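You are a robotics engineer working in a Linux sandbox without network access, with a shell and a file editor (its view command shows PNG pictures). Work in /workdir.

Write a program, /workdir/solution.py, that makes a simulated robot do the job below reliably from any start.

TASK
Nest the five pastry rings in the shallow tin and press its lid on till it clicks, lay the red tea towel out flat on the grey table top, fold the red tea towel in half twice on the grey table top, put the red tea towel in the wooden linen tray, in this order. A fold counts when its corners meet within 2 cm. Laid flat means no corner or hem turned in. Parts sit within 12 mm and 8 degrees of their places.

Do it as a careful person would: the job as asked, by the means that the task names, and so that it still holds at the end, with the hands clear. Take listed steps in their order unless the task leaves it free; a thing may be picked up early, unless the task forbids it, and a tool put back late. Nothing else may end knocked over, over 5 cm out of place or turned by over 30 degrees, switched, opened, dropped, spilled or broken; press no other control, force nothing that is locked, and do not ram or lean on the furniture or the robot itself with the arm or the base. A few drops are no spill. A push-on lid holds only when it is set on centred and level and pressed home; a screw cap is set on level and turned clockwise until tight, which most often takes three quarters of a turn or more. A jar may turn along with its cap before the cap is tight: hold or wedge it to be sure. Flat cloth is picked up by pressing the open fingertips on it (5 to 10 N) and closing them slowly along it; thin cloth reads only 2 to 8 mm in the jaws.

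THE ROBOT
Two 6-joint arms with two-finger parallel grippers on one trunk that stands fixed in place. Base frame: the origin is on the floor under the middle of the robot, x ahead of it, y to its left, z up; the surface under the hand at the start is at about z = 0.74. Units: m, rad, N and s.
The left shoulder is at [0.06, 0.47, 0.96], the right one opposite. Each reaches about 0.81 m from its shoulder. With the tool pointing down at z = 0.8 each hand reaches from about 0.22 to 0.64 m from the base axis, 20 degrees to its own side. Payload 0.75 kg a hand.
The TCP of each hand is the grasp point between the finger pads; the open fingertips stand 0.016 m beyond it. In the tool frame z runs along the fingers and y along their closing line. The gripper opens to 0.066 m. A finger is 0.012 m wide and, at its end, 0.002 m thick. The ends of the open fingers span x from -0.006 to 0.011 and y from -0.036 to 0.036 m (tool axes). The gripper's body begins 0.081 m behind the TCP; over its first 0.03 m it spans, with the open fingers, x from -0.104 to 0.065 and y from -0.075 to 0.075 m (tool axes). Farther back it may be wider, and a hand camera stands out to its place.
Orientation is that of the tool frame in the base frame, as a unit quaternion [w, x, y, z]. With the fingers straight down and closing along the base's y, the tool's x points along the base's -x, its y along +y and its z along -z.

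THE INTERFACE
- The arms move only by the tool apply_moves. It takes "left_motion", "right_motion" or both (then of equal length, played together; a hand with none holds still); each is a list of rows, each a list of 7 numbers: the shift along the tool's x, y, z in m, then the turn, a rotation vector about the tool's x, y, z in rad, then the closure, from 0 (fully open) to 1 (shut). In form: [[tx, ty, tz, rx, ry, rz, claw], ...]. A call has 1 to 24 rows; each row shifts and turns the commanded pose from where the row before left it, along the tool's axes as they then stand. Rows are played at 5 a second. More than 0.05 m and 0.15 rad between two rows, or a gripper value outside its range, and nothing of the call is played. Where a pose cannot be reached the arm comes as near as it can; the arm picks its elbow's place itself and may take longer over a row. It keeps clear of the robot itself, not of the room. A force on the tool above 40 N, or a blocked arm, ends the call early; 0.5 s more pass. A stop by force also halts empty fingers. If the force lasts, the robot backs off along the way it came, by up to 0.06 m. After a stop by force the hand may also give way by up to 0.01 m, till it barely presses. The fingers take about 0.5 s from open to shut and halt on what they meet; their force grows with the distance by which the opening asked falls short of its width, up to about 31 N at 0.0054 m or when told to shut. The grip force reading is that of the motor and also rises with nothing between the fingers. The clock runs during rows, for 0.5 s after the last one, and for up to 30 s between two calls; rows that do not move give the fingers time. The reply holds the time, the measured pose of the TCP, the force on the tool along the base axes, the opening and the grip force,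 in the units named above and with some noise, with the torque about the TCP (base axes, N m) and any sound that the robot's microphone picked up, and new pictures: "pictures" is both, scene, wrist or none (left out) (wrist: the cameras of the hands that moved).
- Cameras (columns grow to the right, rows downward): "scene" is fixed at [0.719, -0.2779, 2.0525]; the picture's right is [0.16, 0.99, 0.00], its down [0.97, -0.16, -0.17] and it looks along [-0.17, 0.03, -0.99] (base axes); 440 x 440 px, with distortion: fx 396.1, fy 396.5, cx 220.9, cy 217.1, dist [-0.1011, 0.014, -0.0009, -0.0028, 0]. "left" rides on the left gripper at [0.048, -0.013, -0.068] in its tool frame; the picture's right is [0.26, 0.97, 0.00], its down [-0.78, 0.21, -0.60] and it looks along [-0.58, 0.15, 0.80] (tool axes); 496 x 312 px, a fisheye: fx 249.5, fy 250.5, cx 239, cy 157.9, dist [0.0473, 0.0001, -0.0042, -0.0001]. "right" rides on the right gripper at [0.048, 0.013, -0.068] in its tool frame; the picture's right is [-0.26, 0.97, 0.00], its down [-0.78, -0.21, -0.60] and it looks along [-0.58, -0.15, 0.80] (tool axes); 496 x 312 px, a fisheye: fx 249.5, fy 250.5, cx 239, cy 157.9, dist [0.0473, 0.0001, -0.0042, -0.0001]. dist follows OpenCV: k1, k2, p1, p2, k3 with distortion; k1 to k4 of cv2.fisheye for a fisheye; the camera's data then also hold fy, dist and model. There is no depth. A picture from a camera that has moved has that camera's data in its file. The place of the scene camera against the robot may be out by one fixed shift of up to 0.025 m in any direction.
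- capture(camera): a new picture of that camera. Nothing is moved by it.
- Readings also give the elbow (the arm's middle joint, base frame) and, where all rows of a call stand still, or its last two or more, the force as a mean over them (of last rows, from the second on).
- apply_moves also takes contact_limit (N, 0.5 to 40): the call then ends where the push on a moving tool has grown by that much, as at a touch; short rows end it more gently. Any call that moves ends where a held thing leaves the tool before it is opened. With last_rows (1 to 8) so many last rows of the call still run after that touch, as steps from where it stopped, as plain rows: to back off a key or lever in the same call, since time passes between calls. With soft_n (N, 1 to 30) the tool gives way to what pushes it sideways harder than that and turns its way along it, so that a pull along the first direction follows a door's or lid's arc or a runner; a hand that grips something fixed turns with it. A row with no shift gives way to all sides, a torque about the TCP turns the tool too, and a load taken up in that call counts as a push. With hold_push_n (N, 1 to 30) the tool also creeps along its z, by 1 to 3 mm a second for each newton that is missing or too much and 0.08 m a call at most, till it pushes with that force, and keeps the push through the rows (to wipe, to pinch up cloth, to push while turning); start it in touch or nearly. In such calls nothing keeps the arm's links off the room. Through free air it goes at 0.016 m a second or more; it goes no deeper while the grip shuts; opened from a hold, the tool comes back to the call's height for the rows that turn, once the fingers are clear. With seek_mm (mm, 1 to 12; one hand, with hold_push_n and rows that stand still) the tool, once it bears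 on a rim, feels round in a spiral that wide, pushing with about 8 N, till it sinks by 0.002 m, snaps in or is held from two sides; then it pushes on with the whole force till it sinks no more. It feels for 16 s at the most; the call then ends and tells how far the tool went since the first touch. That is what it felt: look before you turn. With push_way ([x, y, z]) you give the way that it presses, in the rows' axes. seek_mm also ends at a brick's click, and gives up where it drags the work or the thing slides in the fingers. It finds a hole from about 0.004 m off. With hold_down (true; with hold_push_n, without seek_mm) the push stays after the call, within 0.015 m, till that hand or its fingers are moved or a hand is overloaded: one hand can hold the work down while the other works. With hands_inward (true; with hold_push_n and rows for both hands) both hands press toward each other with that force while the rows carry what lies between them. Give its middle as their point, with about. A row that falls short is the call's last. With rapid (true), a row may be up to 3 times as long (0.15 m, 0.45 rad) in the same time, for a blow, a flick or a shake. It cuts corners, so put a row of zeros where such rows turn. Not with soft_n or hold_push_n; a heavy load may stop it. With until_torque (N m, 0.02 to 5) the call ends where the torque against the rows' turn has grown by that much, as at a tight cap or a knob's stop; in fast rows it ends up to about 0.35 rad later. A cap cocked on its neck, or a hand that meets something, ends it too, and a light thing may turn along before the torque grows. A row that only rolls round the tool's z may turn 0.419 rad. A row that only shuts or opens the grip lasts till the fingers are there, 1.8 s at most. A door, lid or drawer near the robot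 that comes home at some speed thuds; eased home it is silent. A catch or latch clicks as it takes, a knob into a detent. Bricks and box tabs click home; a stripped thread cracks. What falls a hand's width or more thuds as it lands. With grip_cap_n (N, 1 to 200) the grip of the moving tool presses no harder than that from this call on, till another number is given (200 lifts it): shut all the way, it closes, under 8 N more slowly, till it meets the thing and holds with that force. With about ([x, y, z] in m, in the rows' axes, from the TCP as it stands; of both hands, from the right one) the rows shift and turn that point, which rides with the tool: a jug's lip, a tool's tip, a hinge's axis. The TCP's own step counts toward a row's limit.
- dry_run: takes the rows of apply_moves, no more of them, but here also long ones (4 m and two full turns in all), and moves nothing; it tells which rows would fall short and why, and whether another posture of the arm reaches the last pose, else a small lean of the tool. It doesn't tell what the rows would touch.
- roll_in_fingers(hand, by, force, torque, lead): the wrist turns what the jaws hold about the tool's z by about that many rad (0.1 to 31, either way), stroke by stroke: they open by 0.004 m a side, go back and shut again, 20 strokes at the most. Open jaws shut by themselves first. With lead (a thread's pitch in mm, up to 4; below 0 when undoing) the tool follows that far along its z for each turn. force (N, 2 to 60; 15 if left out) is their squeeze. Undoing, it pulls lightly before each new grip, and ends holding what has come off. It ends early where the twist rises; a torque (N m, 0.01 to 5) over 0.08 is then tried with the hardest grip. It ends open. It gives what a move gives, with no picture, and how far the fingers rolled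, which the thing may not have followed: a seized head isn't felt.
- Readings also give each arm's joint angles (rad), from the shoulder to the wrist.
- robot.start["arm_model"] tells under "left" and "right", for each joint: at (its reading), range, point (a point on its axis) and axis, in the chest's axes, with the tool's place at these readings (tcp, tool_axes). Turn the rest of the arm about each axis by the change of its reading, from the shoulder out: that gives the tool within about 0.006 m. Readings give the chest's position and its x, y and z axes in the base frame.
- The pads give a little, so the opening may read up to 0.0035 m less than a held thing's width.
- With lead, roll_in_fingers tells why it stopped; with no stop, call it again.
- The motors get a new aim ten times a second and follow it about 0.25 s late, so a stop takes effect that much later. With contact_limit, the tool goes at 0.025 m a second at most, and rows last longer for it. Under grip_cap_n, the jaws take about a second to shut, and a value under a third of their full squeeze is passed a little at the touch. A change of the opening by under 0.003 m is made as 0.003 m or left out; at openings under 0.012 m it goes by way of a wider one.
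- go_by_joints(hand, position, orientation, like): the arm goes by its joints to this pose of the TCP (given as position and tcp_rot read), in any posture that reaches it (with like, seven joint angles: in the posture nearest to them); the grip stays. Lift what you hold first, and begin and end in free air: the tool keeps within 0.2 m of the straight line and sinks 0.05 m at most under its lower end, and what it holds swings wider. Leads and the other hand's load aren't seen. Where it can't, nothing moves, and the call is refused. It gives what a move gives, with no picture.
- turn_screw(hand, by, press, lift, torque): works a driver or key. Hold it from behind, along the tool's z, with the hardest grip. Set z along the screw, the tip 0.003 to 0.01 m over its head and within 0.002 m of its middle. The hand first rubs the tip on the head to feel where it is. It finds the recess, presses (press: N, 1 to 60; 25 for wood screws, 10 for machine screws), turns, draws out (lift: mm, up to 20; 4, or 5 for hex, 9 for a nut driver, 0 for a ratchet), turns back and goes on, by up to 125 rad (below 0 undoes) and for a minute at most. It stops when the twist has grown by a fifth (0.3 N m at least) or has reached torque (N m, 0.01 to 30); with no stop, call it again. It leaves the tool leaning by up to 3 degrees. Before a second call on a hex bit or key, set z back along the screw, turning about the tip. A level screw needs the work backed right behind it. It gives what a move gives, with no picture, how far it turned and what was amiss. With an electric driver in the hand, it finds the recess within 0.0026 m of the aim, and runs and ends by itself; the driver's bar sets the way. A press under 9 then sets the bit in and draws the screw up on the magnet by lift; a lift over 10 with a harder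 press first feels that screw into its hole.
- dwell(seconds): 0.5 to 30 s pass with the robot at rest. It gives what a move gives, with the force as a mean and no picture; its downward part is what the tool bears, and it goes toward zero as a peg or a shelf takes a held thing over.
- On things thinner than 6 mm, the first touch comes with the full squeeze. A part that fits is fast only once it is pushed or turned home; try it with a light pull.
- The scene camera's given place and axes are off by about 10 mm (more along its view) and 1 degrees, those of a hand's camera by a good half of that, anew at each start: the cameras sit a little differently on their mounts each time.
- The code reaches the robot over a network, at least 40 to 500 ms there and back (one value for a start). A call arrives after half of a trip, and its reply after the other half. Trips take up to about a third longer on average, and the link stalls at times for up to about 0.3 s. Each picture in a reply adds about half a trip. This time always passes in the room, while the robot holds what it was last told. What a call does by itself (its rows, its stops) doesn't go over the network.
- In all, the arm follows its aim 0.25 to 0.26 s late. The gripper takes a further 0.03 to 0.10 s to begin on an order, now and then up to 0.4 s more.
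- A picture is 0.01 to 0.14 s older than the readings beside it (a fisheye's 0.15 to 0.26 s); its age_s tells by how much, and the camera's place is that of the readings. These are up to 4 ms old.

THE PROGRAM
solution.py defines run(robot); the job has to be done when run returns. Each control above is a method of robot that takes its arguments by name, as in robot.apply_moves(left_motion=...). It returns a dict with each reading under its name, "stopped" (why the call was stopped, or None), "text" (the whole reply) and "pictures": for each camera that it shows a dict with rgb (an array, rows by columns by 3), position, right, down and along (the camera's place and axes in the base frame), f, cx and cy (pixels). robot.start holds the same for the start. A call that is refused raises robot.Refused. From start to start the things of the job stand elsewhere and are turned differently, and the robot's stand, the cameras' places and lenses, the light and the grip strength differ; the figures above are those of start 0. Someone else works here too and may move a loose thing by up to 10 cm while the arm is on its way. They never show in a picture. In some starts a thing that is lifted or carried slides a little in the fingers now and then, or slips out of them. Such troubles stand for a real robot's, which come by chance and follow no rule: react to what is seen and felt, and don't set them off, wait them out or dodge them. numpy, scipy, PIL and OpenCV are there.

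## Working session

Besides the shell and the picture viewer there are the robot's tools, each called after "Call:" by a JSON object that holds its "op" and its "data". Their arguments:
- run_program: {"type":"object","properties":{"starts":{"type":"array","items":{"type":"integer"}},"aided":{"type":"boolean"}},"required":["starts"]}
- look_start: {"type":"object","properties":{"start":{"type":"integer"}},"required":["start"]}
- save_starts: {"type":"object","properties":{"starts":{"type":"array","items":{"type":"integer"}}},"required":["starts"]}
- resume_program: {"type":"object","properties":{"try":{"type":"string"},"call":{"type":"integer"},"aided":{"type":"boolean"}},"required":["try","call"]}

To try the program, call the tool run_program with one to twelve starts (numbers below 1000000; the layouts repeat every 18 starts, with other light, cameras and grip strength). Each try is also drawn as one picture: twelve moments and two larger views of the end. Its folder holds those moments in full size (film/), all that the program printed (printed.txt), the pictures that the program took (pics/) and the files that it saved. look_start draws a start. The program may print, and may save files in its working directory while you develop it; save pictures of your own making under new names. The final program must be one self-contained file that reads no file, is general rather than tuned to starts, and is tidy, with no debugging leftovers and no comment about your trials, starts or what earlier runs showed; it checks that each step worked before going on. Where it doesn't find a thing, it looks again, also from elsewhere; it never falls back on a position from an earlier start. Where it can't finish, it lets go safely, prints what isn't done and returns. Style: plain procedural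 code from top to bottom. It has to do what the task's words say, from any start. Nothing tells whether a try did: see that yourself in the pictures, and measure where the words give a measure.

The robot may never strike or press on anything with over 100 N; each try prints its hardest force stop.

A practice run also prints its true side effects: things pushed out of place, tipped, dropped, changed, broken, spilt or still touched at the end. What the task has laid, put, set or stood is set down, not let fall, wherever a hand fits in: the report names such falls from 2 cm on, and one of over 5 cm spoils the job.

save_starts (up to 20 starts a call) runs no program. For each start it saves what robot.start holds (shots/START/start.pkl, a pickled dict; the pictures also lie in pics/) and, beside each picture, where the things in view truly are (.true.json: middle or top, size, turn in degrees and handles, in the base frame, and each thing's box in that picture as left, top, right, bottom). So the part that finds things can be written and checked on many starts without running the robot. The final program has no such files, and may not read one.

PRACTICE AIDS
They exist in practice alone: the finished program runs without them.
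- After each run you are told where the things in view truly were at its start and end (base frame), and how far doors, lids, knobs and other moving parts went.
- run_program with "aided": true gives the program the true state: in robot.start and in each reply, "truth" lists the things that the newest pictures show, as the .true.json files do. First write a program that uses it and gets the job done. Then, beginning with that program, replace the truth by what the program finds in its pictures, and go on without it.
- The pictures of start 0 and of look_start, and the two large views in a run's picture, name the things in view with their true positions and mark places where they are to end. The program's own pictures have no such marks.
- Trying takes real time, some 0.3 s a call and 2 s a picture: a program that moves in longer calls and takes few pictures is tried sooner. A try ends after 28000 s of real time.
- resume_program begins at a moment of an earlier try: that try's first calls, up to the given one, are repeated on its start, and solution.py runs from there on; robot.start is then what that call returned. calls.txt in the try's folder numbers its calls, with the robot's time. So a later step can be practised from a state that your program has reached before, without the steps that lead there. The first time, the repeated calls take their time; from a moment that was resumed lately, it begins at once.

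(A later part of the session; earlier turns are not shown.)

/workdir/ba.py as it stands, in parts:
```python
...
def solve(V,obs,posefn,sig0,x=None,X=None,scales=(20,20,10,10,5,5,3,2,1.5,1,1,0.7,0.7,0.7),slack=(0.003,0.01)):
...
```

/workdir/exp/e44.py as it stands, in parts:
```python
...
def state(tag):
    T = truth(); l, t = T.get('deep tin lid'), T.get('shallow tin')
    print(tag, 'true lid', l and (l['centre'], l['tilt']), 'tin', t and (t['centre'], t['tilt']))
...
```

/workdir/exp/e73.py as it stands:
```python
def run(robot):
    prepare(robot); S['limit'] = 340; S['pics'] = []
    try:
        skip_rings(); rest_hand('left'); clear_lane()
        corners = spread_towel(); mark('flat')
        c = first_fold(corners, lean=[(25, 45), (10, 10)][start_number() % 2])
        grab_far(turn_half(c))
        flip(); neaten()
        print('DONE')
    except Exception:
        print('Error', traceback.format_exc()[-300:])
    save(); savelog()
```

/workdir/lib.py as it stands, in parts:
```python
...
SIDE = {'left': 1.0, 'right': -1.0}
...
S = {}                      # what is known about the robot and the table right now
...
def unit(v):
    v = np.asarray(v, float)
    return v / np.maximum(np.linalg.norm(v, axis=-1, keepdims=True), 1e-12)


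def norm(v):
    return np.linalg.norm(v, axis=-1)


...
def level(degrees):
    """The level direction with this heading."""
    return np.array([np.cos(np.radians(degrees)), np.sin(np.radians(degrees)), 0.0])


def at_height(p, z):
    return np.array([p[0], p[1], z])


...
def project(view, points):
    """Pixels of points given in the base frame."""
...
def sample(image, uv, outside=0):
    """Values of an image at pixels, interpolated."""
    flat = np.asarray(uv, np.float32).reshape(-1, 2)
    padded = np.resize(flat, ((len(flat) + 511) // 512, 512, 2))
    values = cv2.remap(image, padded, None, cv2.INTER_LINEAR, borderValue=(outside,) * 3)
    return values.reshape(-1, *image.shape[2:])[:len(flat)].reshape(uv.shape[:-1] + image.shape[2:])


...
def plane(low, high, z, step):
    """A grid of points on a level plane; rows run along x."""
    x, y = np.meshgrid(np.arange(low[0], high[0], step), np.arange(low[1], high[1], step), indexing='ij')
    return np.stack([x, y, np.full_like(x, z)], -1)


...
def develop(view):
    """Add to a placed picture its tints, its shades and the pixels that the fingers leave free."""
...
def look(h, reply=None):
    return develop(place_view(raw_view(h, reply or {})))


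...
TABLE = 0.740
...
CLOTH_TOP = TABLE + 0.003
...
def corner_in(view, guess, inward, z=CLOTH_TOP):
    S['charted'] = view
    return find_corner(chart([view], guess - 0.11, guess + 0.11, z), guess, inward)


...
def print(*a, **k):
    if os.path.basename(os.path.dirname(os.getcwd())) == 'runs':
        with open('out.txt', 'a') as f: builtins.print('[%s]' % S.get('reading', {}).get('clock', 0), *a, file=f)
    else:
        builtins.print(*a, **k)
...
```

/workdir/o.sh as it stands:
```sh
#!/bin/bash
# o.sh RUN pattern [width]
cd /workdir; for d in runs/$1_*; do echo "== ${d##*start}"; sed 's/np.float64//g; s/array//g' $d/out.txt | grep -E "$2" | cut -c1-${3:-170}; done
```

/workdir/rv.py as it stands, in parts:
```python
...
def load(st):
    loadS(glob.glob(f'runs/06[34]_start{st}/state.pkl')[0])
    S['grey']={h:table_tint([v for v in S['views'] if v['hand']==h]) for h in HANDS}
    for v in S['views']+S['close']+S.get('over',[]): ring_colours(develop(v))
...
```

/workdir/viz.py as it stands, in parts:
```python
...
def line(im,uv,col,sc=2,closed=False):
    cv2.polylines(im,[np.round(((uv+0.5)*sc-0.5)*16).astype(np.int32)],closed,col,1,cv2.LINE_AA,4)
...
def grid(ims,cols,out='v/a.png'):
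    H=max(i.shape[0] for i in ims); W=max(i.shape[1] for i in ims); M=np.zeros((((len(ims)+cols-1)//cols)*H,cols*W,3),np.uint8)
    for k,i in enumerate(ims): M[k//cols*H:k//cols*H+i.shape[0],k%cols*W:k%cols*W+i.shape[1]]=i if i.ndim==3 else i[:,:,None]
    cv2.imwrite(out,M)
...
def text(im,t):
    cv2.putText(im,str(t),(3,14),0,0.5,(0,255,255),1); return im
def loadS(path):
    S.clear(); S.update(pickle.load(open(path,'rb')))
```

View /workdir/v/a.png

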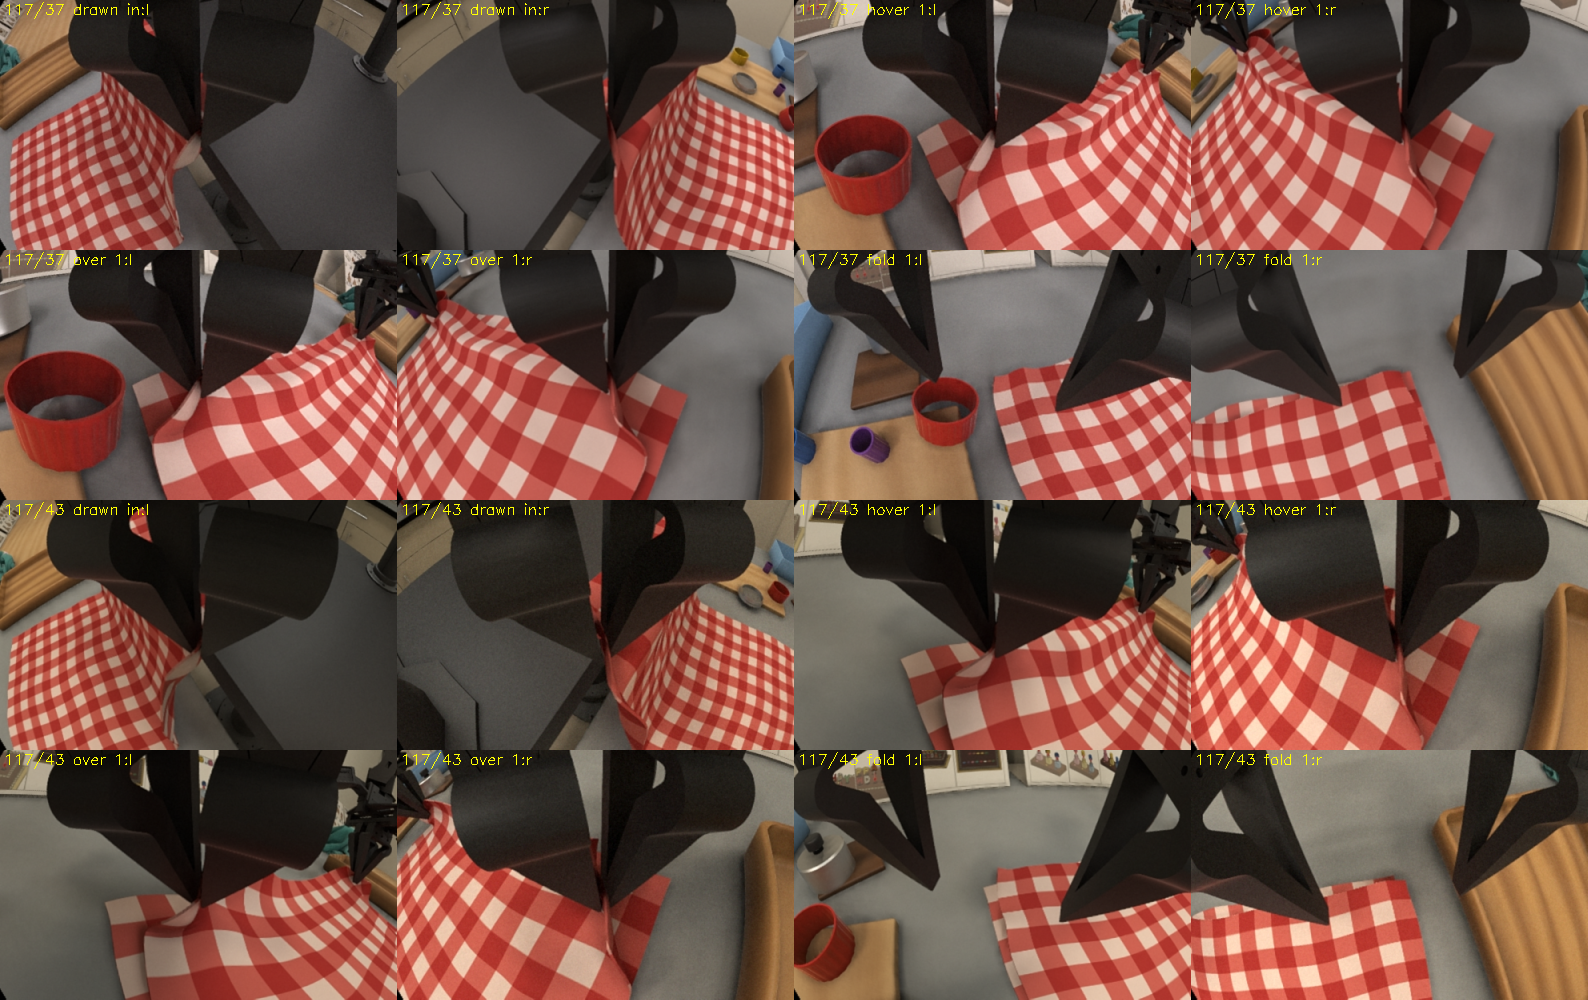

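```bash
cd /workdir; ./o.sh 117 'FOLD1 A|turn slack|turned A|fell short' 130; python3 t90.py 2>/dev/null | head -30
```

```text
== 37
[200.6] FOLD1 A-D [2, -4, 11] B-C [1, 10, 2] C [546, -298, 744] D [533, 54, 741] top 0.76 open 0.52 spread 352
[203.8] turn slack [0.1, 0.32]
[219.0] turned A-D [-4, -3, 11] B-C [10, 1, 2] C [237, -256, 744] D [579, -176, 741] top 0.76 open 0.52 spread 351
== 40
[226.6] FOLD1 A-D [19, -20, 12] B-C [-6, 5, 11] C [538, -315, 741] D [534, 39, 741] top 0.758 open 0.51 spread 354
[230.0] turn slack [0.1, 0.35]
[244.9] turned A-D [-16, -23, 12] B-C [4, 7, 11] C [243, -265, 741] D [588, -185, 741] top 0.758 open 0.51 spread 354
[266.6] a move fell short: stopped in row 6 (left hand): the held thing left the tool; the commanded pose is now the measured one
== 41
[206.7] FOLD1 A-D [1, -3, 9] B-C [-10, 10, 5] C [558, -267, 745] D [545, 86, 741] top 0.759 open 0.52 spread 353
[210.1] turn slack [0.1, 0.2]
[227.2] turned A-D [-5, -2, 9] B-C [8, 11, 5] C [232, -251, 745] D [577, -184, 741] top 0.76 open 0.52 spread 351
== 42
[205.0] FOLD1 A-D [5, -8, 12] B-C [2, 4, 2] C [541, -320, 746] D [540, 32, 741] top 0.759 open 0.51 spread 352
[208.4] turn slack [0.1, 0.33]
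[223.8] turned A-D [-11, -11, 13] B-C [6, 3, 3] C [263, -278, 745] D [597, -170, 741] top 0.759 open 0.52 spread 351
== 43
[204.0] FOLD1 A-D [17, -19, 8] B-C [-8, -9, 4] C [542, -346, 744] D [537, 8, 741] top 0.758 open 0.52 spread 363
[207.5] turn slack [0.1, 0.38]
[223.7] turned A-D [4, -26, 8] B-C [-12, -3, 4] C [483, -319, 744] D [667, -25, 741] top 0.761 open 0.52 spread 356
== 44
[304.5] FOLD1 A-D [4, -9, 11] B-C [-29, 29, 8] C [542, -289, 744] D [532, 65, 741] top 0.761 open 0.51 spread 354
[308.4] turn slack [0.1, 0.29]
[327.7] turned A-D [-8, -6, 11] B-C [23, 34, 8] C [236, -259, 744] D [578, -182, 741] top 0.76 open 0.51 spread 351
== 46
[291.3] a move fell short: ['row 3 (row 3: the arm is stretched; short by 0.006 m and 0.017 rad)']
== 47
[105.5] a move fell short: ['row 7 (row 7: the arm is stretched; short by 0.007 m and 0.035 rad)']
[207.6] FOLD1 A-D [-5, -7, 12] B-C [-18, 16, 8] C [559, -307, 747] D [539, 44, 741] top 0.759 open 0.52 spread 352
[211.0] turn slack [0.11, 0.3]
[225.2] turned A-D [-8, 4, 12] B-C [14, 21, 8] C [231, -264, 747] D [576, -196, 741] top 0.759 open 0.52 spread 352
== 48
[216.6] FOLD1 A-D [12, -15, 11] B-C [-12, 4, 10] C [556, -302, 745] D [537, 51, 741] top 0.759 open 0.51 spread 354
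[220.2] turn slack [0.1, 0.3]
[238.7] turned A-D [-14, -15, 12] B-C [3, 12, 10] C [246, -261, 745] D [589, -182, 741] top 0.76 open 0.52 spread 352
[260.8] a move fell short: stopped in row 6 (right hand): the held thing left the tool; the commanded pose is now the measured one
[291.6] a move fell short: stopped in row 3 (left hand): the held thing left the tool; the commanded pose is now the measured one
== 49
[108.7] a move fell short: ['row 3 (row 3: the arm is stretched; short by 0.022 m and 0.087 rad)']
[300.3] a move fell short: ["row 1 (row 1: the arm would meet the robot's body; short by 0.001 m and 0.052 rad)"]
{'name': 'pastry board', 'centre': [0.311, 0.111, 0.746], 'size': [0.19, 0.27, 0.012], 'yaw': -85.0, 'tilt': 0, 'foot_top_z': [0.74, 0.752], 'box': [276, 108, 350, 193]} {'name': 'wooden linen tray', 'centre': [0.399, -0.49, 0.757], 'size': [0.26, 0.34, 0.035], 'yaw': -100.0, 'tilt': 0, 'foot_top_z': [0.74, 0.775], 'box': [100, 151, 183, 253]}
0 board [[0.18, 0.0], [0.45, 0.03]] tin [0.34 0.06] coaster [0.55 0.13] tray ([0.4, -0.49], 90, np.float64(-0.33)) table [ 0.55 -0.17]
1 board [[0.24, 0.09], [0.51, 0.09]] tin [0.38 0.14] coaster [0.58 0.18] tray ([0.44, -0.45], 90, np.float64(-0.28)) table [ 0.6  -0.12]
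2 board [[0.2, 0.04], [0.47, 0.03]] tin [0.26 0.14] coaster [0.55 0.12] tray ([0.38, -0.45], 90, np.float64(-0.32)) table [ 0.55 -0.17]
3 board [[0.19, 0.04], [0.46, 0.04]] tin [0.33 0.09] coaster [0.59 0.13] tray ([0.4, -0.42], 90, np.float64(-0.26)) table [ 0.55 -0.17]
4 board [[0.23, 0.07], [0.5, 0.09]] tin [0.37 0.13] coaster [0.61 0.16] tray ([0.46, -0.46], 90, np.float64(-0.31)) table [ 0.6  -0.12]
5 board [[0.24, 0.15], [0.51, 0.14]] tin [0.34 0.17] coaster [0.58 0.18] tray ([0.44, -0.36], 90, np.float64(-0.19)) table [ 0.6  -0.07]
6 board [[0.23, 0.08], [0.5, 0.09]] tin [0.35 0.11] coaster [0.59 0.15] tray ([0.45, -0.47], 90, np.float64(-0.3)) table [ 0.6  -0.12]
7 board [[0.24, 0.09], [0.51, 0.09]] tin [0.4  0.09] coaster [0.61 0.17] tray ([0.42, -0.48], 90, np.float64(-0.32)) table [ 0.6  -0.12]
8 board [[0.23, 0.12], [0.5, 0.13]] tin [0.37 0.18] coaster [0.57 0.18] tray ([0.42, -0.43], 90, np.float64(-0.25)) table [ 0.6  -0.07]
9 board [[0.24, 0.09], [0.51, 0.09]] tin [0.37 0.08] coaster [0.62 0.2 ] tray ([0.41, -0.52], 90, np.float64(-0.37)) table [ 0.6  -0.12]
10 board [[0.24, 0.09], [0.51, 0.08]] tin [0.3  0.08] coaster [0.61 0.19] tray ([0.46, -0.43], 90, np.float64(-0.24)) table [ 0.6  -0.12]
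11 board [[0.22, 0.07], [0.49, 0.07]] tin [0.33 0.1 ] coaster [0.58 0.17] tray ([0.44, -0.48], 90, np.float64(-0.34)) table [ 0.6  -0.12]
12 board [[0.22, 0.09], [0.49, 0.07]] tin [0.38 0.11] coaster [0.59 0.17] tray ([0.42, -0.47], 90, np.float64(-0.32)) table [ 0.6  -0.12]
13 board [[0.24, 0.09], [0.51, 0.09]] tin [0.38 0.14] coaster [0.59 0.17] tray ([0.45, -0.43], 90, np.float64(-0.27)) table [ 0.6  -0.12]
14 board [[0.24, 0.09], [0.51, 0.08]] tin [0.37 0.13] coaster [0.59 0.2 ] tray ([0.41, -0.36], 90, np.float64(-0.21)) table [ 0.6  -0.12]
15 board [[0.24, 0.09], [0.51, 0.09]] tin [0.46 0.1 ] coaster [0.61 0.22] tray ([0.45, -0.44], 90, np.float64(-0.25)) table [ 0.6  -0.12]
16 board [[0.23, 0.09], [0.49, 0.06]] tin [0.33 0.11] coaster [0.64 0.17] tray ([0.46, -0.4], 90, np.float64(-0.22)) table [ 0.6  -0.12]
17 board [[0.24, 0.09], [0.51, 0.09]] tin [0.35 0.12] coaster [0.61 0.17] tray ([0.4, -0.38], 90, np.float64(-0.23)) table [ 0.6  -0.12]
```

```bash
cd /workdir; cat viz.py | head -60; cat build.sh o.sh; grep -n "def viewing" -A12 src/60_nest.py; grep -n "PAD_X" src/*.py | head
```

```text
from lib import *
def big(view,sc=2):
    return cv2.resize(view['rgb'][:,:,::-1],None,fx=sc,fy=sc,interpolation=cv2.INTER_CUBIC)
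def circ(c,r,axis=(0,0,1),n=64):
    a=np.linspace(0,2*np.pi,n); M=swing(UP,unit(axis)) if unit(axis)[2]>-0.99 else np.eye(3)
    return np.array(c)+np.stack([r*np.cos(a),r*np.sin(a),0*a],-1)@M.T
def line(im,uv,col,sc=2,closed=False):
    cv2.polylines(im,[np.round(((uv+0.5)*sc-0.5)*16).astype(np.int32)],closed,col,1,cv2.LINE_AA,4)
def dots(im,uv,col,sc=2,r=1):
    for p in np.reshape(uv,(-1,2)): cv2.circle(im,tuple(np.round((p+0.5)*sc-0.5).astype(int).tolist()),r,col,-1)
def grid(ims,cols,out='v/a.png'):
    H=max(i.shape[0] for i in ims); W=max(i.shape[1] for i in ims); M=np.zeros((((len(ims)+cols-1)//cols)*H,cols*W,3),np.uint8)
    for k,i in enumerate(ims): M[k//cols*H:k//cols*H+i.shape[0],k%cols*W:k%cols*W+i.shape[1]]=i if i.ndim==3 else i[:,:,None]
    cv2.imwrite(out,M)
def crop(im,uv,half,sc=2):
    c=(np.array(uv)*sc).astype(int); p=cv2.copyMakeBorder(im,half,half,half,half,0); c=np.clip(c,0,[im.shape[1],im.shape[0]])
    return p[c[1]:c[1]+2*half,c[0]:c[0]+2*half]
def text(im,t):
    cv2.putText(im,str(t),(3,14),0,0.5,(0,255,255),1); return im
def loadS(path):
    S.clear(); S.update(pickle.load(open(path,'rb')))
#!/bin/bash
# build.sh [exp main]  -> solution.py
cd /workdir
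if [ -n "$1" ]; then cat $(ls src/[0-8]*.py) exp/dev.py "$@" > solution.py; else cat src/*.py > solution.py; fi
cat $(ls src/[0-8]*.py) exp/dev.py > lib.py
python3 -m py_compile solution.py
#!/bin/bash
# o.sh RUN pattern [width]
cd /workdir; for d in runs/$1_*; do echo "== ${d##*start}"; sed 's/np.float64//g; s/array//g' $d/out.txt | grep -E "$2" | cut -c1-${3:-170}; done
18:def viewing(h, point, R, distance):
19-    """Where the TCP is when its camera sees this point well, just above the fingers."""
20-    return point - R @ (S['mount'][h][0] + distance * unit([-0.47, 0.1 * SIDE[h], 0.88]))
21-
22-
23-def held_pose(view=None):
24-    p, R = view['tool'] if view else tool(ARM)
25-    return p + R @ S['held'][1], R @ S['held'][2]
26-
27-
28-def picture(reply=None):
29-    """A picture from the working hand; what that hand holds is masked."""
30-    view = ring_colours(look(ARM, reply))
src/60_nest.py:6:PAD_X = 0.0035              # the middle of the finger pads in the tool's x
src/60_nest.py:192:            grips.append((abs(turn) / 200 + abs(tilt) / 25, (point - R @ [PAD_X, 0, TIP - beyond], R)))
src/60_nest.py:203:            grips.append((abs(roll) / 30 + (tilt + 35) / 20, (point - R @ [PAD_X, 0, TIP - 0.004], R)))
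src/60_nest.py:297:        choices = [(abs(turn - 90) / 90, (start - R @ [PAD_X, 0, TIP], R), [])
src/70_cloth.py:90:PAD = np.array([PAD_X, 0.0, TIP])       # the middle between the fingertips, in the tool's axes
```

```bash
cd /workdir; cat > exp/w1.py <<'EOF'
CHECK = 0.039
def read_checks(view, tip, inward, z, near=0.02, far=0.105, clear=0.0):
    """The two families of stripes near a corner: for each hem, the heading along it and how far its nearest
    red-first stripe edge lies inside the tip."""
    ways = np.array([inward - 45.0, inward + 45.0])
    uv = plane((near, near), (far, far), 0, 0.002)[..., :2].reshape(-1, 2)
    points = at_height(tip, z) + uv @ np.array([level(w) for w in ways])
    pixels = project(view, points)
    use = (sample(view['free'], pixels) > 0.99) & (uv.sum(1) > clear)
    if use.sum() < 300:
        return None
    red = sample(view['tint'][..., 0], pixels)[use]
    middle = points[use].mean(0)
    offsets = (points[use] - middle)[:, :2]

    def misfit(x):
        a, b = (np.tanh(3 * np.sin(2 * np.pi * (offsets @ level(way)[:2] / (CHECK * scale) + phase))) for way, scale, phase in x.reshape(2, 3))
        terms = np.c_[np.ones(len(red)), a + b, a * b]
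        return np.r_[(terms @ np.linalg.lstsq(terms, red, rcond=None)[0] - red) / red.std(), 30 * (x[[1, 4]] - 1)]

    start = []
    for way in ways:
        tries = way + np.arange(-20, 21, 2.5)
        waves = [np.exp(-2j * np.pi * offsets @ level(t)[:2] / CHECK) @ (red - red.mean()) for t in tries]
        best = np.argmax(np.abs(waves))
        start += [tries[best], 1.0, np.angle(waves[best]) / (2 * np.pi) + 0.25]
    fit = least_squares(misfit, start, x_scale=[2, 0.03, 0.05] * 2, max_nfev=25)
    return middle, fit.x.reshape(2, 3), 1 - 2 * fit.cost / len(red)
def checks_corner(checks, tip, stripes=None):
    middle, waves, score = checks
    normals = np.array([level(way)[:2] for way in waves[:, 0]])
    turns = normals @ (tip - middle)[:2] / CHECK + waves[:, 2]
    if stripes is None:
        stripes = np.round(2 * turns) / 2 % 1
    edges = np.round(turns - stripes) + stripes
    return at_height(middle[:2] + np.linalg.solve(normals, (edges - waves[:, 2]) * CHECK), tip[2]), stripes
EOF
cat > t100.py <<'EOF'
import sys,glob,pickle,time
from viz import *
exec(open('exp/w1.py').read())
import lib
def keep_chart(*a): pass
lib.keep_chart=keep_chart
ims=[]
def pic(v,c,marks,size=0.075):
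    step=size*2/330; G=plane(c-size,c+size-1e-9,0.745,step)[:330,:330]; im=np.ascontiguousarray(sample(v['rgb'],project(v,G))[::-1,::-1,::-1])
    px=lambda q: tuple(int(round(x)) for x in (329-((q[:2]-G[0,0,:2])/step))[::-1])
    for q,ways,col in marks:
        for w in ways: cv2.line(im,px(q),px(q+0.08*level(w)),col,1,cv2.LINE_AA)
    return im
for d in sorted(glob.glob('runs/117_*')):
    loadS(d+'/state.pkl'); P=S['pics']
    if not any(p.get('tag')=='fold 1' for p in P): continue
    for h,k,lo in (('left',0,3),('right',1,2)):
        get=lambda tag: develop([p for p in P if p.get('tag')==tag and p['hand']==h][-1])
        tr=lambda v: min(S['pairs'],key=lambda q:abs(q[1]-v['clock']))[2]
        v=get('grip 1'); tip,way,sc=corner_in(v,at_height(tr(v)[k],CLOTH_TOP),-45*SIDE[h])
        t0=time.time(); ch=read_checks(v,tip,way,CLOTH_TOP); q,st=checks_corner(ch,tip); dt=time.time()-t0
        out='%s %s grip: lattice-hem %s st %s sc %.2f scale %s'%(d[-2:],h[0],((q-tip)*1000).round()[:2],st,ch[2],ch[1][:,1].round(2))
        st=np.array([0,0.5]) if h=='left' else np.array([0.,0.])
        v=get('hover 1'); low,way,sc=corner_in(v,at_height(tr(v)[lo],CLOTH_TOP),-135*SIDE[h])
        v=get('over 1'); low2,way2,sc2=corner_in(v,low,way)
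        out+=' | low %s %s sc %.2f %.2f'%(((low-tr(v)[lo])*1000).round()[:2],((low2-low)*1000).round()[:2],sc,sc2)
        st=np.array([0.5,0]) if h=='left' else np.array([0.,0.])
        ch=read_checks(v,low2,way,TABLE+0.014,clear=0.09); q,_=checks_corner(ch,low2,st)
        out+=' | over %s sc %.2f'%(((q-low2)*1000).round()[:2],ch[2]); im1=pic(v,low2+0.04*level(way),[(q,ch[1][:,0],(0,255,255)),(low2,(way2-45,way2+45),(255,255,0))])
        v=get('fold 1'); ch=read_checks(v,low2,way,TABLE+0.006); q,_=checks_corner(ch,low2,st); c=tr(v)
        out+=' | after %s sc %.2f true %s'%(((q-low2)*1000).round()[:2],ch[2],((c[k]-c[lo])*1000).round())
        ims+=[text(im1,d[-2:]+h),pic(v,low2+0.04*level(way),[(q,ch[1][:,0],(0,255,255)),(low2,(way2-45,way2+45),(255,255,0))])]
        print(out)
grid(ims[:16],4)
EOF
./build.sh exp/m2.py exp/n3.py exp/e73.py; python3 t100.py
```

```text
37 l grip: lattice-hem [-7.  5.] st [0.5 0. ] sc 0.97 scale [1.01 0.98] | low [-25.  -3.] [12. -6.] sc 0.43 0.60 | over [ 4. 11.] sc 0.91 | after [ -1. -52.] sc 0.66 true [ 2. -4. 11.]
37 r grip: lattice-hem [-5. -2.] st [0. 0.] sc 0.98 scale [0.97 1.01] | low [-1. -7.] [-0.  0.] sc 0.85 0.73 | over [12. 20.] sc 0.93 | after [13.  9.] sc 0.97 true [ 1. 10.  2.]
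40 l grip: lattice-hem [-8.  4.] st [0.5 0. ] sc 0.92 scale [0.97 0.97] | low [1. 7.] [1. 0.] sc 0.82 0.80 | over [  4. -19.] sc 0.63 | after [11. 16.] sc 0.93 true [ 19. -20.  12.]
40 r grip: lattice-hem [-5. -7.] st [0. 0.] sc 0.97 scale [0.96 1.01] | low [-20.   3.] [12.  0.] sc 0.59 0.58 | over [-18.  -0.] sc 0.89 | after [-17.  -7.] sc 0.96 true [-6.  5. 11.]
41 l grip: lattice-hem [-7.  3.] st [0.5 0. ] sc 0.96 scale [1.02 1.  ] | low [10. -4.] [-1.  0.] sc 0.68 0.56 | over [-10. -12.] sc 0.80 | after [-13. -13.] sc 0.96 true [ 1. -3.  9.]
41 r grip: lattice-hem [-7. -2.] st [0. 0.] sc 0.98 scale [0.97 1.  ] | low [ 3. -5.] [ 0. -0.] sc 0.65 0.61 | over [ 4. 11.] sc 0.95 | after [3. 2.] sc 0.97 true [-10.  10.   5.]
42 l grip: lattice-hem [-7.  7.] st [0.5 0. ] sc 0.96 scale [1.01 0.99] | low [13. -4.] [ 2. -2.] sc 0.74 0.52 | over [-17. -14.] sc 0.78 | after [-14. -12.] sc 0.96 true [ 5. -8. 12.]
42 r grip: lattice-hem [-4. -2.] st [0. 0.] sc 0.98 scale [0.99 1.03] | low [ 5. -1.] [-11.   3.] sc 0.59 0.62 | over [17. 21.] sc 0.87 | after [-19.  -2.] sc 0.98 true [2. 4. 2.]
43 l grip: lattice-hem [-4.  1.] st [0.5 0. ] sc 0.96 scale [1.03 1.01] | low [8. 6.] [1. 1.] sc 0.96 0.90 | over [8. 8.] sc 0.76 | after [ 1. 14.] sc 0.96 true [ 17. -19.   8.]
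43 r grip: lattice-hem [-4. -4.] st [0. 0.] sc 0.98 scale [0.98 1.03] | low [10.  5.] [-23.   3.] sc 0.62 0.58 | over [19. -6.] sc 0.95 | after [-15.  -8.] sc 0.97 true [-8. -9.  4.]
44 l grip: lattice-hem [-8.  6.] st [0.5 0. ] sc 0.95 scale [0.99 0.98] | low [ 8. -2.] [-1.  0.] sc 0.64 0.59 | over [ -5. -10.] sc 0.80 | after [ -6. -15.] sc 0.95 true [ 4. -9. 11.]
44 r grip: lattice-hem [-7.  0.] st [0. 0.] sc 0.97 scale [0.96 1.03] | low [-8. -2.] [ 4. -0.] sc 0.57 0.59 | over [16. 19.] sc 0.91 | after [17. -2.] sc 0.97 true [-29.  29.   8.]
47 l grip: lattice-hem [-8.  6.] st [0.5 0. ] sc 0.95 scale [0.99 0.98] | low [10. -1.] [-3.  1.] sc 0.70 0.61 | over [-8. -4.] sc 0.74 | after [-13. -15.] sc 0.95 true [-5. -7. 12.]
47 r grip: lattice-hem [-6. -0.] st [0. 0.] sc 0.98 scale [0.98 1.02] | low [ 7. -3.] [-1. -1.] sc 0.65 0.62 | over [-0.  9.] sc 0.93 | after [2. 5.] sc 0.97 true [-18.  16.   8.]
48 l grip: lattice-hem [-9.  4.] st [0.5 0. ] sc 0.96 scale [0.98 0.99] | low [-3.  6.] [1. 0.] sc 0.93 0.86 | over [16.  8.] sc 0.50 | after [ 6. 18.] sc 0.93 true [ 12. -15.  11.]
48 r grip: lattice-hem [-5. -5.] st [0. 0.] sc 0.98 scale [0.96 1.01] | low [2. 3.] [-9.  1.] sc 0.64 0.66 | over [17.  2.] sc 0.82 | after [16. -4.] sc 0.97 true [-12.   4.  10.]
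```

View /workdir/v/a.png

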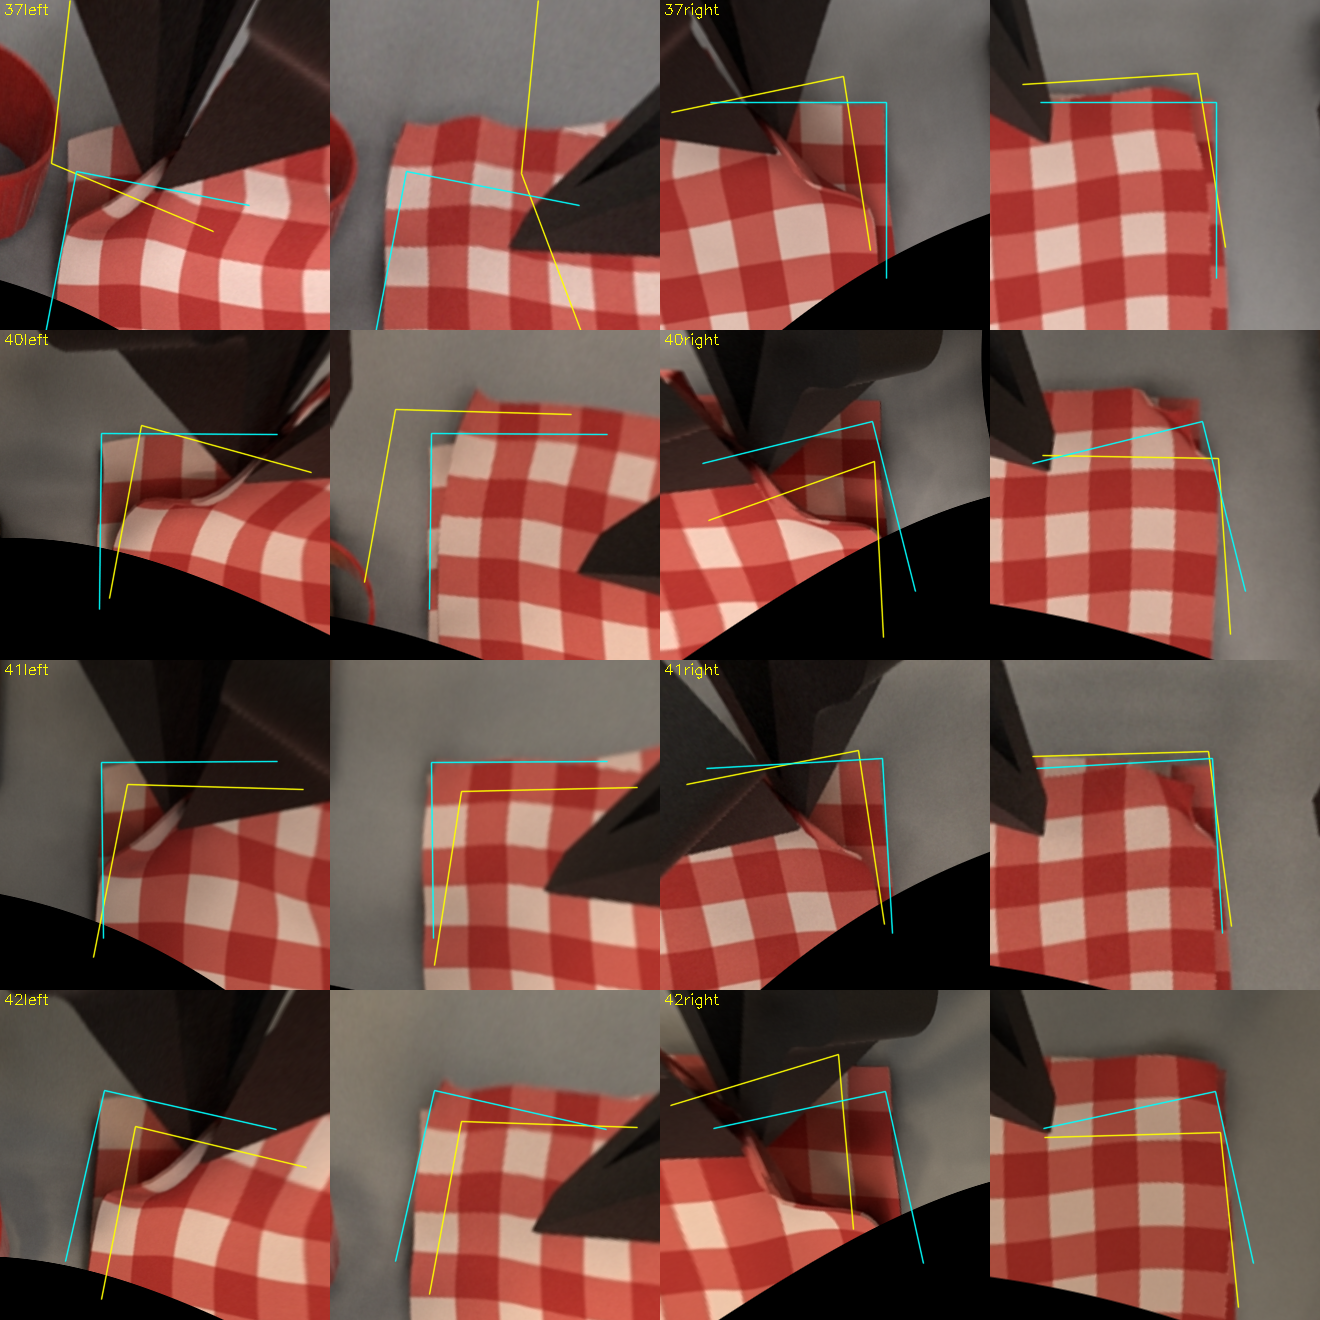

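```bash
cd /workdir; cat > t101.py <<'EOF'
import sys,glob,pickle,time
from viz import *
d='runs/117_start43'
loadS(d+'/state.pkl'); L=pickle.load(open(d+'/log.pkl','rb'))
vs=[]
for l in L:
    r=l['r']
    if 'pictures' in r and 'right' in (r['pictures'] or {}) and 125<r.get('clock',0)<146:
        S['reading']={**S['reading'],**r}; vs.append(look('right',r)); print(r['clock'])
c=[p for p in S['pairs'] if p[0]=='grip 1'][0][2]
ims=[]
for k in range(4):
    best=max(vs,key=lambda v:(sample(v['free'],project(v,c[k]+0.03*unit(c.mean(0)-c[k])))>0.99)*1/norm(v['place']-c[k]))
    m=c[k]+0.07*np.sign(c.mean(0)-c[k])*[1,1,0]; G=plane(m-0.1,m+0.1-1e-9,0.743,0.0004)[:500,:500]
    im=np.ascontiguousarray(sample(best['rgb'],project(best,G))[::-1,::-1,::-1])
    for j in range(0,500,25): cv2.line(im,(j,0),(j,5+5*(j%100==0)),(0,255,255)); cv2.line(im,(0,j),(5+5*(j%100==0),j),(0,255,255))
    ims.append(text(im,'   '+'ABCD'[k]))
grid([ims[3],ims[2],ims[0],ims[1]],2)
EOF
python3 t101.py; ./o.sh 117 'drawn in A|hover 1 A|^.{0,8}over A' 110 | head -24
```

```text
134.3
137.1
139.7
142.4
== 37
[175.2] drawn in A-D [-324, -31, 205] B-C [-332, 38, 209] C [545, -299, 743] D [534, 52, 741] top 0.959 open 0
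[179.8] hover 1 A-D [-50, -32, 46] B-C [-54, 41, 53] C [545, -299, 743] D [534, 52, 741] top 0.802 open 0.52 s
[183.8] over A-D [-33, -30, 28] B-C [-29, 40, 38] C [545, -299, 743] D [535, 51, 741] top 0.787 open 0.51 spre
[258.5] over A-D [-3, -31, 26] B-C [11, 1, 2] C [344, -221, 744] D [355, -174, 765] top 0.791 open 0.26 spread
== 40
[197.5] drawn in A-D [-335, -29, 199] B-C [-327, 34, 217] C [539, -314, 741] D [535, 37, 744] top 0.964 open 0
[202.4] hover 1 A-D [-45, -36, 51] B-C [-50, 24, 61] C [539, -314, 741] D [535, 37, 744] top 0.81 open 0.52 sp
[206.6] over A-D [-26, -40, 35] B-C [-29, 21, 43] C [539, -314, 741] D [535, 37, 744] top 0.796 open 0.5 sprea
[316.5] over A-D [5, -36, 3] B-C [3, 7, 11] C [376, -249, 741] D [387, -189, 781] top 0.804 open 0.23 spread 7
== 41
[178.2] drawn in A-D [-336, -39, 198] B-C [-350, 18, 210] C [561, -265, 745] D [544, 84, 746] top 0.958 open 0
[183.1] hover 1 A-D [-47, -31, 46] B-C [-56, 31, 53] C [561, -265, 745] D [544, 84, 746] top 0.807 open 0.53 s
[187.4] over A-D [-31, -29, 24] B-C [-32, 30, 39] C [561, -265, 745] D [545, 84, 744] top 0.786 open 0.51 spre
[268.3] over A-D [-5, -28, 23] B-C [10, 12, 5] C [350, -229, 745] D [361, -176, 767] top 0.79 open 0.26 spread
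== 42
[176.2] drawn in A-D [-333, -22, 194] B-C [-327, 44, 210] C [541, -320, 745] D [539, 30, 746] top 0.963 open 0
[181.1] hover 1 A-D [-47, -28, 43] B-C [-45, 32, 50] C [541, -320, 745] D [539, 30, 746] top 0.805 open 0.52 s
[185.3] over A-D [-31, -30, 21] B-C [-24, 28, 34] C [541, -320, 745] D [540, 30, 746] top 0.787 open 0.51 spre
[263.8] over A-D [-135, -131, 34] B-C [4, 4, 4] C [367, -246, 744] D [512, -90, 750] top 0.792 open 0.29 sprea
== 43
[176.8] drawn in A-D [-331, -12, 207] B-C [-327, 50, 212] C [537, -350, 743] D [543, 0, 741] top 0.959 open 0.
[181.8] hover 1 A-D [-49, -34, 51] B-C [-60, 28, 55] C [538, -350, 743] D [542, 0, 741] top 0.811 open 0.52 sp
[186.3] over A-D [-30, -40, 31] B-C [-38, 23, 36] C [539, -350, 743] D [542, 0, 741] top 0.791 open 0.51 sprea
```

View /workdir/v/a.png

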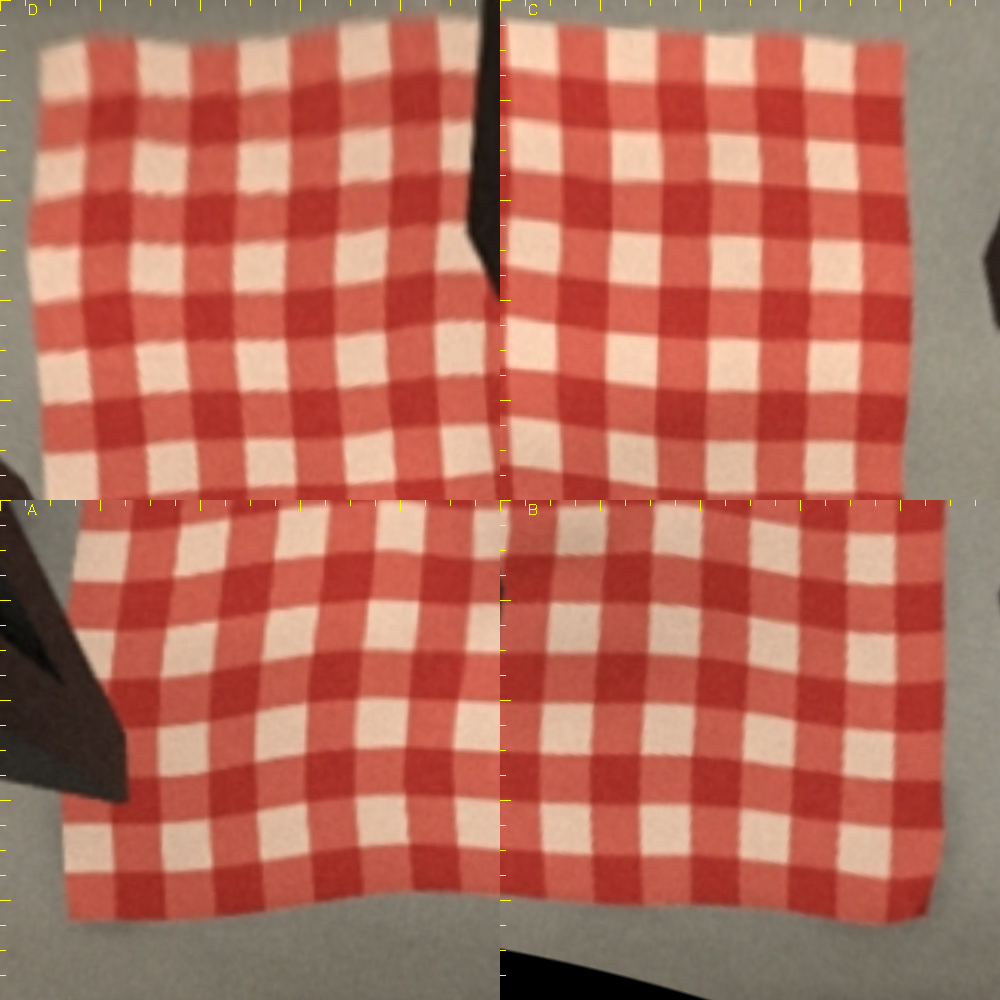

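```bash
cd /workdir; cat >> exp/w1.py <<'EOF'
def match_corner(view, guess, inward, z, stripes=None, radius=0.025, reach=0.06, turns=range(-12, 13, 3)):
    """The corner whose print fits the picture best: its tip, its middle heading, its stripes and the misfit."""
    step, size = 0.001, reach + 0.002
    points = plane(guess - radius - size, guess + radius + size + step / 2, z, step)
    pixels = project(view, points)
    seen = (sample(view['free'], pixels) > 0.99).astype(np.float32)
    red = np.clip(sample(view['tint'][..., 0] + 0.6 * view['tint'][..., 1], pixels) / 0.5, 0, 1.4) * seen
    patch = plane((-size, -size), (size + step / 2,) * 2, 0, step)
    best = (np.inf,)
    for turn in turns:
        u, v = (patch @ level(inward + turn + side) for side in (-45, 45))
        window = ((np.minimum(u, v) > -0.015) & (np.maximum(u, 0) + np.maximum(v, 0) < reach) & (norm(patch) < size)).astype(np.float32)
        for first in [stripes] if stripes is not None else [(0, 0), (0, 0.5), (0.5, 0), (0.5, 0.5)]:
            a, b = ((w / CHECK + f) % 1 < 0.5 for w, f in zip((u, v), first))
            model = cv2.GaussianBlur(((0.2 + 0.8 * (a | b) + 0.4 * (a & b)) * (np.minimum(u, v) > 0)).astype(np.float32), (0, 0), 1)
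            total = lambda image, kernel: cv2.matchTemplate(image, kernel * window, cv2.TM_CCORR)
            count = total(seen, 1)
            misfit = (total(red ** 2, 1) - 2 * total(red, model) + total(seen, model ** 2) + 0.15 * (window.sum() - count)) / window.sum()
            i, j = np.unravel_index(misfit.argmin(), misfit.shape)
            if misfit[i, j] < best[0]:
                best = (misfit[i, j], points[i + len(patch) // 2, j + len(patch) // 2], inward + turn, first, count[i, j] / window.sum())
    return best[1], best[2], best[3], (best[0] - 0.15 * (1 - best[4])) / best[4], best[4]
EOF
cat > t100.py <<'EOF'
import sys,glob,pickle,time
from viz import *
exec(open('exp/w1.py').read())
import lib
def keep_chart(*a): pass
lib.keep_chart=keep_chart
ims=[]
def pic(v,c,marks,size=0.06,z=0.743):
    step=size*2/260; G=plane(c-size,c+size-1e-9,z,step)[:260,:260]; im=np.ascontiguousarray(sample(v['rgb'],project(v,G))[::-1,::-1,::-1])
    px=lambda q: tuple(int(round(x)) for x in (259-((q[:2]-G[0,0,:2])/step))[::-1])
    for q,ways,col in marks:
        for w in ways: cv2.line(im,px(q),px(q+0.05*level(w)),col,1,cv2.LINE_AA)
    return im
mm=lambda v:(np.asarray(v)*1000).round()[:2].astype(int).tolist()
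for d in sorted(glob.glob('runs/117_*')):
    loadS(d+'/state.pkl'); P=S['pics']
    if not any(p.get('tag')=='fold 1' for p in P): continue
    for h,k,lo in (('left',0,3),('right',1,2)):
        get=lambda tag: develop([p for p in P if p.get('tag')==tag and p['hand']==h][-1])
        tr=lambda v: min(S['pairs'],key=lambda q:abs(q[1]-v['clock']))[2]
        v=get('grip 1'); tip,way,sc=corner_in(v,at_height(tr(v)[k],CLOTH_TOP),-45*SIDE[h])
        ch=read_checks(v,tip,way,CLOTH_TOP); q,st=checks_corner(ch,tip)
        t0=time.time(); m=match_corner(v,tip,-45*SIDE[h],CLOTH_TOP,reach=0.08); dt=time.time()-t0
        out='%s %s grip: %s %s %.3f %.2f'%(d[-2:],h[0],mm(m[0]-tip),m[2],m[3],m[4])
        ims.append(text(pic(v,tip+0.03*level(way),[(q,ch[1][:,0],(0,255,255)),(tip,(way-45,way+45),(255,255,0)),(m[0],(m[1]-45,m[1]+45),(0,255,0))]),d[-2:]+h))
        for tag,reach in (('hover 1',0.06),('over 1',0.04)):
            v=get(tag); c=at_height(tr(v)[lo],CLOTH_TOP); m=match_corner(v,c,-135*SIDE[h],CLOTH_TOP,(0.5,0.5) if h=='left' else (0,0.5),reach=reach)
            out+=' | %s %s %d %.3f %.2f'%(tag,mm(m[0]-c),m[1],m[3],m[4])
            ims.append(pic(v,m[0]+0.03*level(m[1]),[(m[0],(m[1]-45,m[1]+45),(0,255,0))]))
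        print(out,'%.2f'%dt)
grid(ims[:36],6)
EOF
python3 t100.py
```

```text
37 l grip: [-2, 2] (0.5, 0) 0.031 0.99 | hover 1 [8, -15] -147 0.211 0.72 | over 1 [25, -15] -123 0.069 0.46 0.81
37 r grip: [-1, -2] (0, 0) 0.038 1.00 | hover 1 [1, -6] 138 0.039 0.87 | over 1 [0, -6] 135 0.025 0.95 0.79
40 l grip: [-2, 2] (0.5, 0) 0.033 0.99 | hover 1 [1, 9] -132 0.047 0.87 | over 1 [1, 9] -132 0.035 0.96 0.82
40 r grip: [0, -5] (0, 0) 0.059 0.98 | hover 1 [3, 1] 135 0.054 0.60 | over 1 [3, 1] 135 0.033 0.60 0.56
41 l grip: [-2, 2] (0.5, 0) 0.035 0.99 | hover 1 [7, -1] -132 0.047 0.77 | over 1 [8, -1] -132 0.024 0.71 0.64
41 r grip: [-3, 0] (0, 0) 0.044 0.98 | hover 1 [5, -3] 141 0.039 0.66 | over 1 [5, -3] 141 0.034 0.73 0.40
42 l grip: [-1, 5] (0.5, 0) 0.039 0.99 | hover 1 [10, -3] -135 0.091 0.85 | over 1 [10, -4] -138 0.028 0.75 0.40
42 r grip: [-1, -2] (0, 0) 0.038 0.99 | hover 1 [7, 0] 138 0.048 0.65 | over 1 [6, 0] 135 0.036 0.64 0.40
43 l grip: [0, 2] (0.5, 0) 0.027 0.99 | hover 1 [7, 7] -132 0.081 0.97 | over 1 [13, 5] -138 0.040 1.00 0.40
43 r grip: [-1, -2] (0, 0) 0.046 0.99 | hover 1 [12, 7] 138 0.040 0.63 | over 1 [11, 6] 135 0.024 0.61 0.40
44 l grip: [0, 4] (0.5, 0) 0.039 1.00 | hover 1 [8, -1] -135 0.029 0.70 | over 1 [8, 0] -132 0.027 0.73 0.39
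44 r grip: [-1, -1] (0, 0) 0.039 1.00 | hover 1 [8, -3] 138 0.048 0.57 | over 1 [6, -4] 138 0.043 0.54 0.40
47 l grip: [-2, 2] (0.5, 0) 0.036 0.97 | hover 1 [8, 1] -132 0.044 0.79 | over 1 [8, 1] -132 0.026 0.76 0.40
47 r grip: [-2, 1] (0, 0) 0.040 0.96 | hover 1 [8, -2] 141 0.038 0.66 | over 1 [7, -2] 141 0.030 0.73 0.40
48 l grip: [-2, 2] (0.5, 0) 0.030 1.00 | hover 1 [-2, 7] -132 0.046 0.94 | over 1 [0, 7] -132 0.034 0.97 0.40
48 r grip: [0, -4] (0, 0) 0.059 1.00 | hover 1 [4, 2] 141 0.050 0.67 | over 1 [3, 3] 141 0.038 0.64 0.41
```

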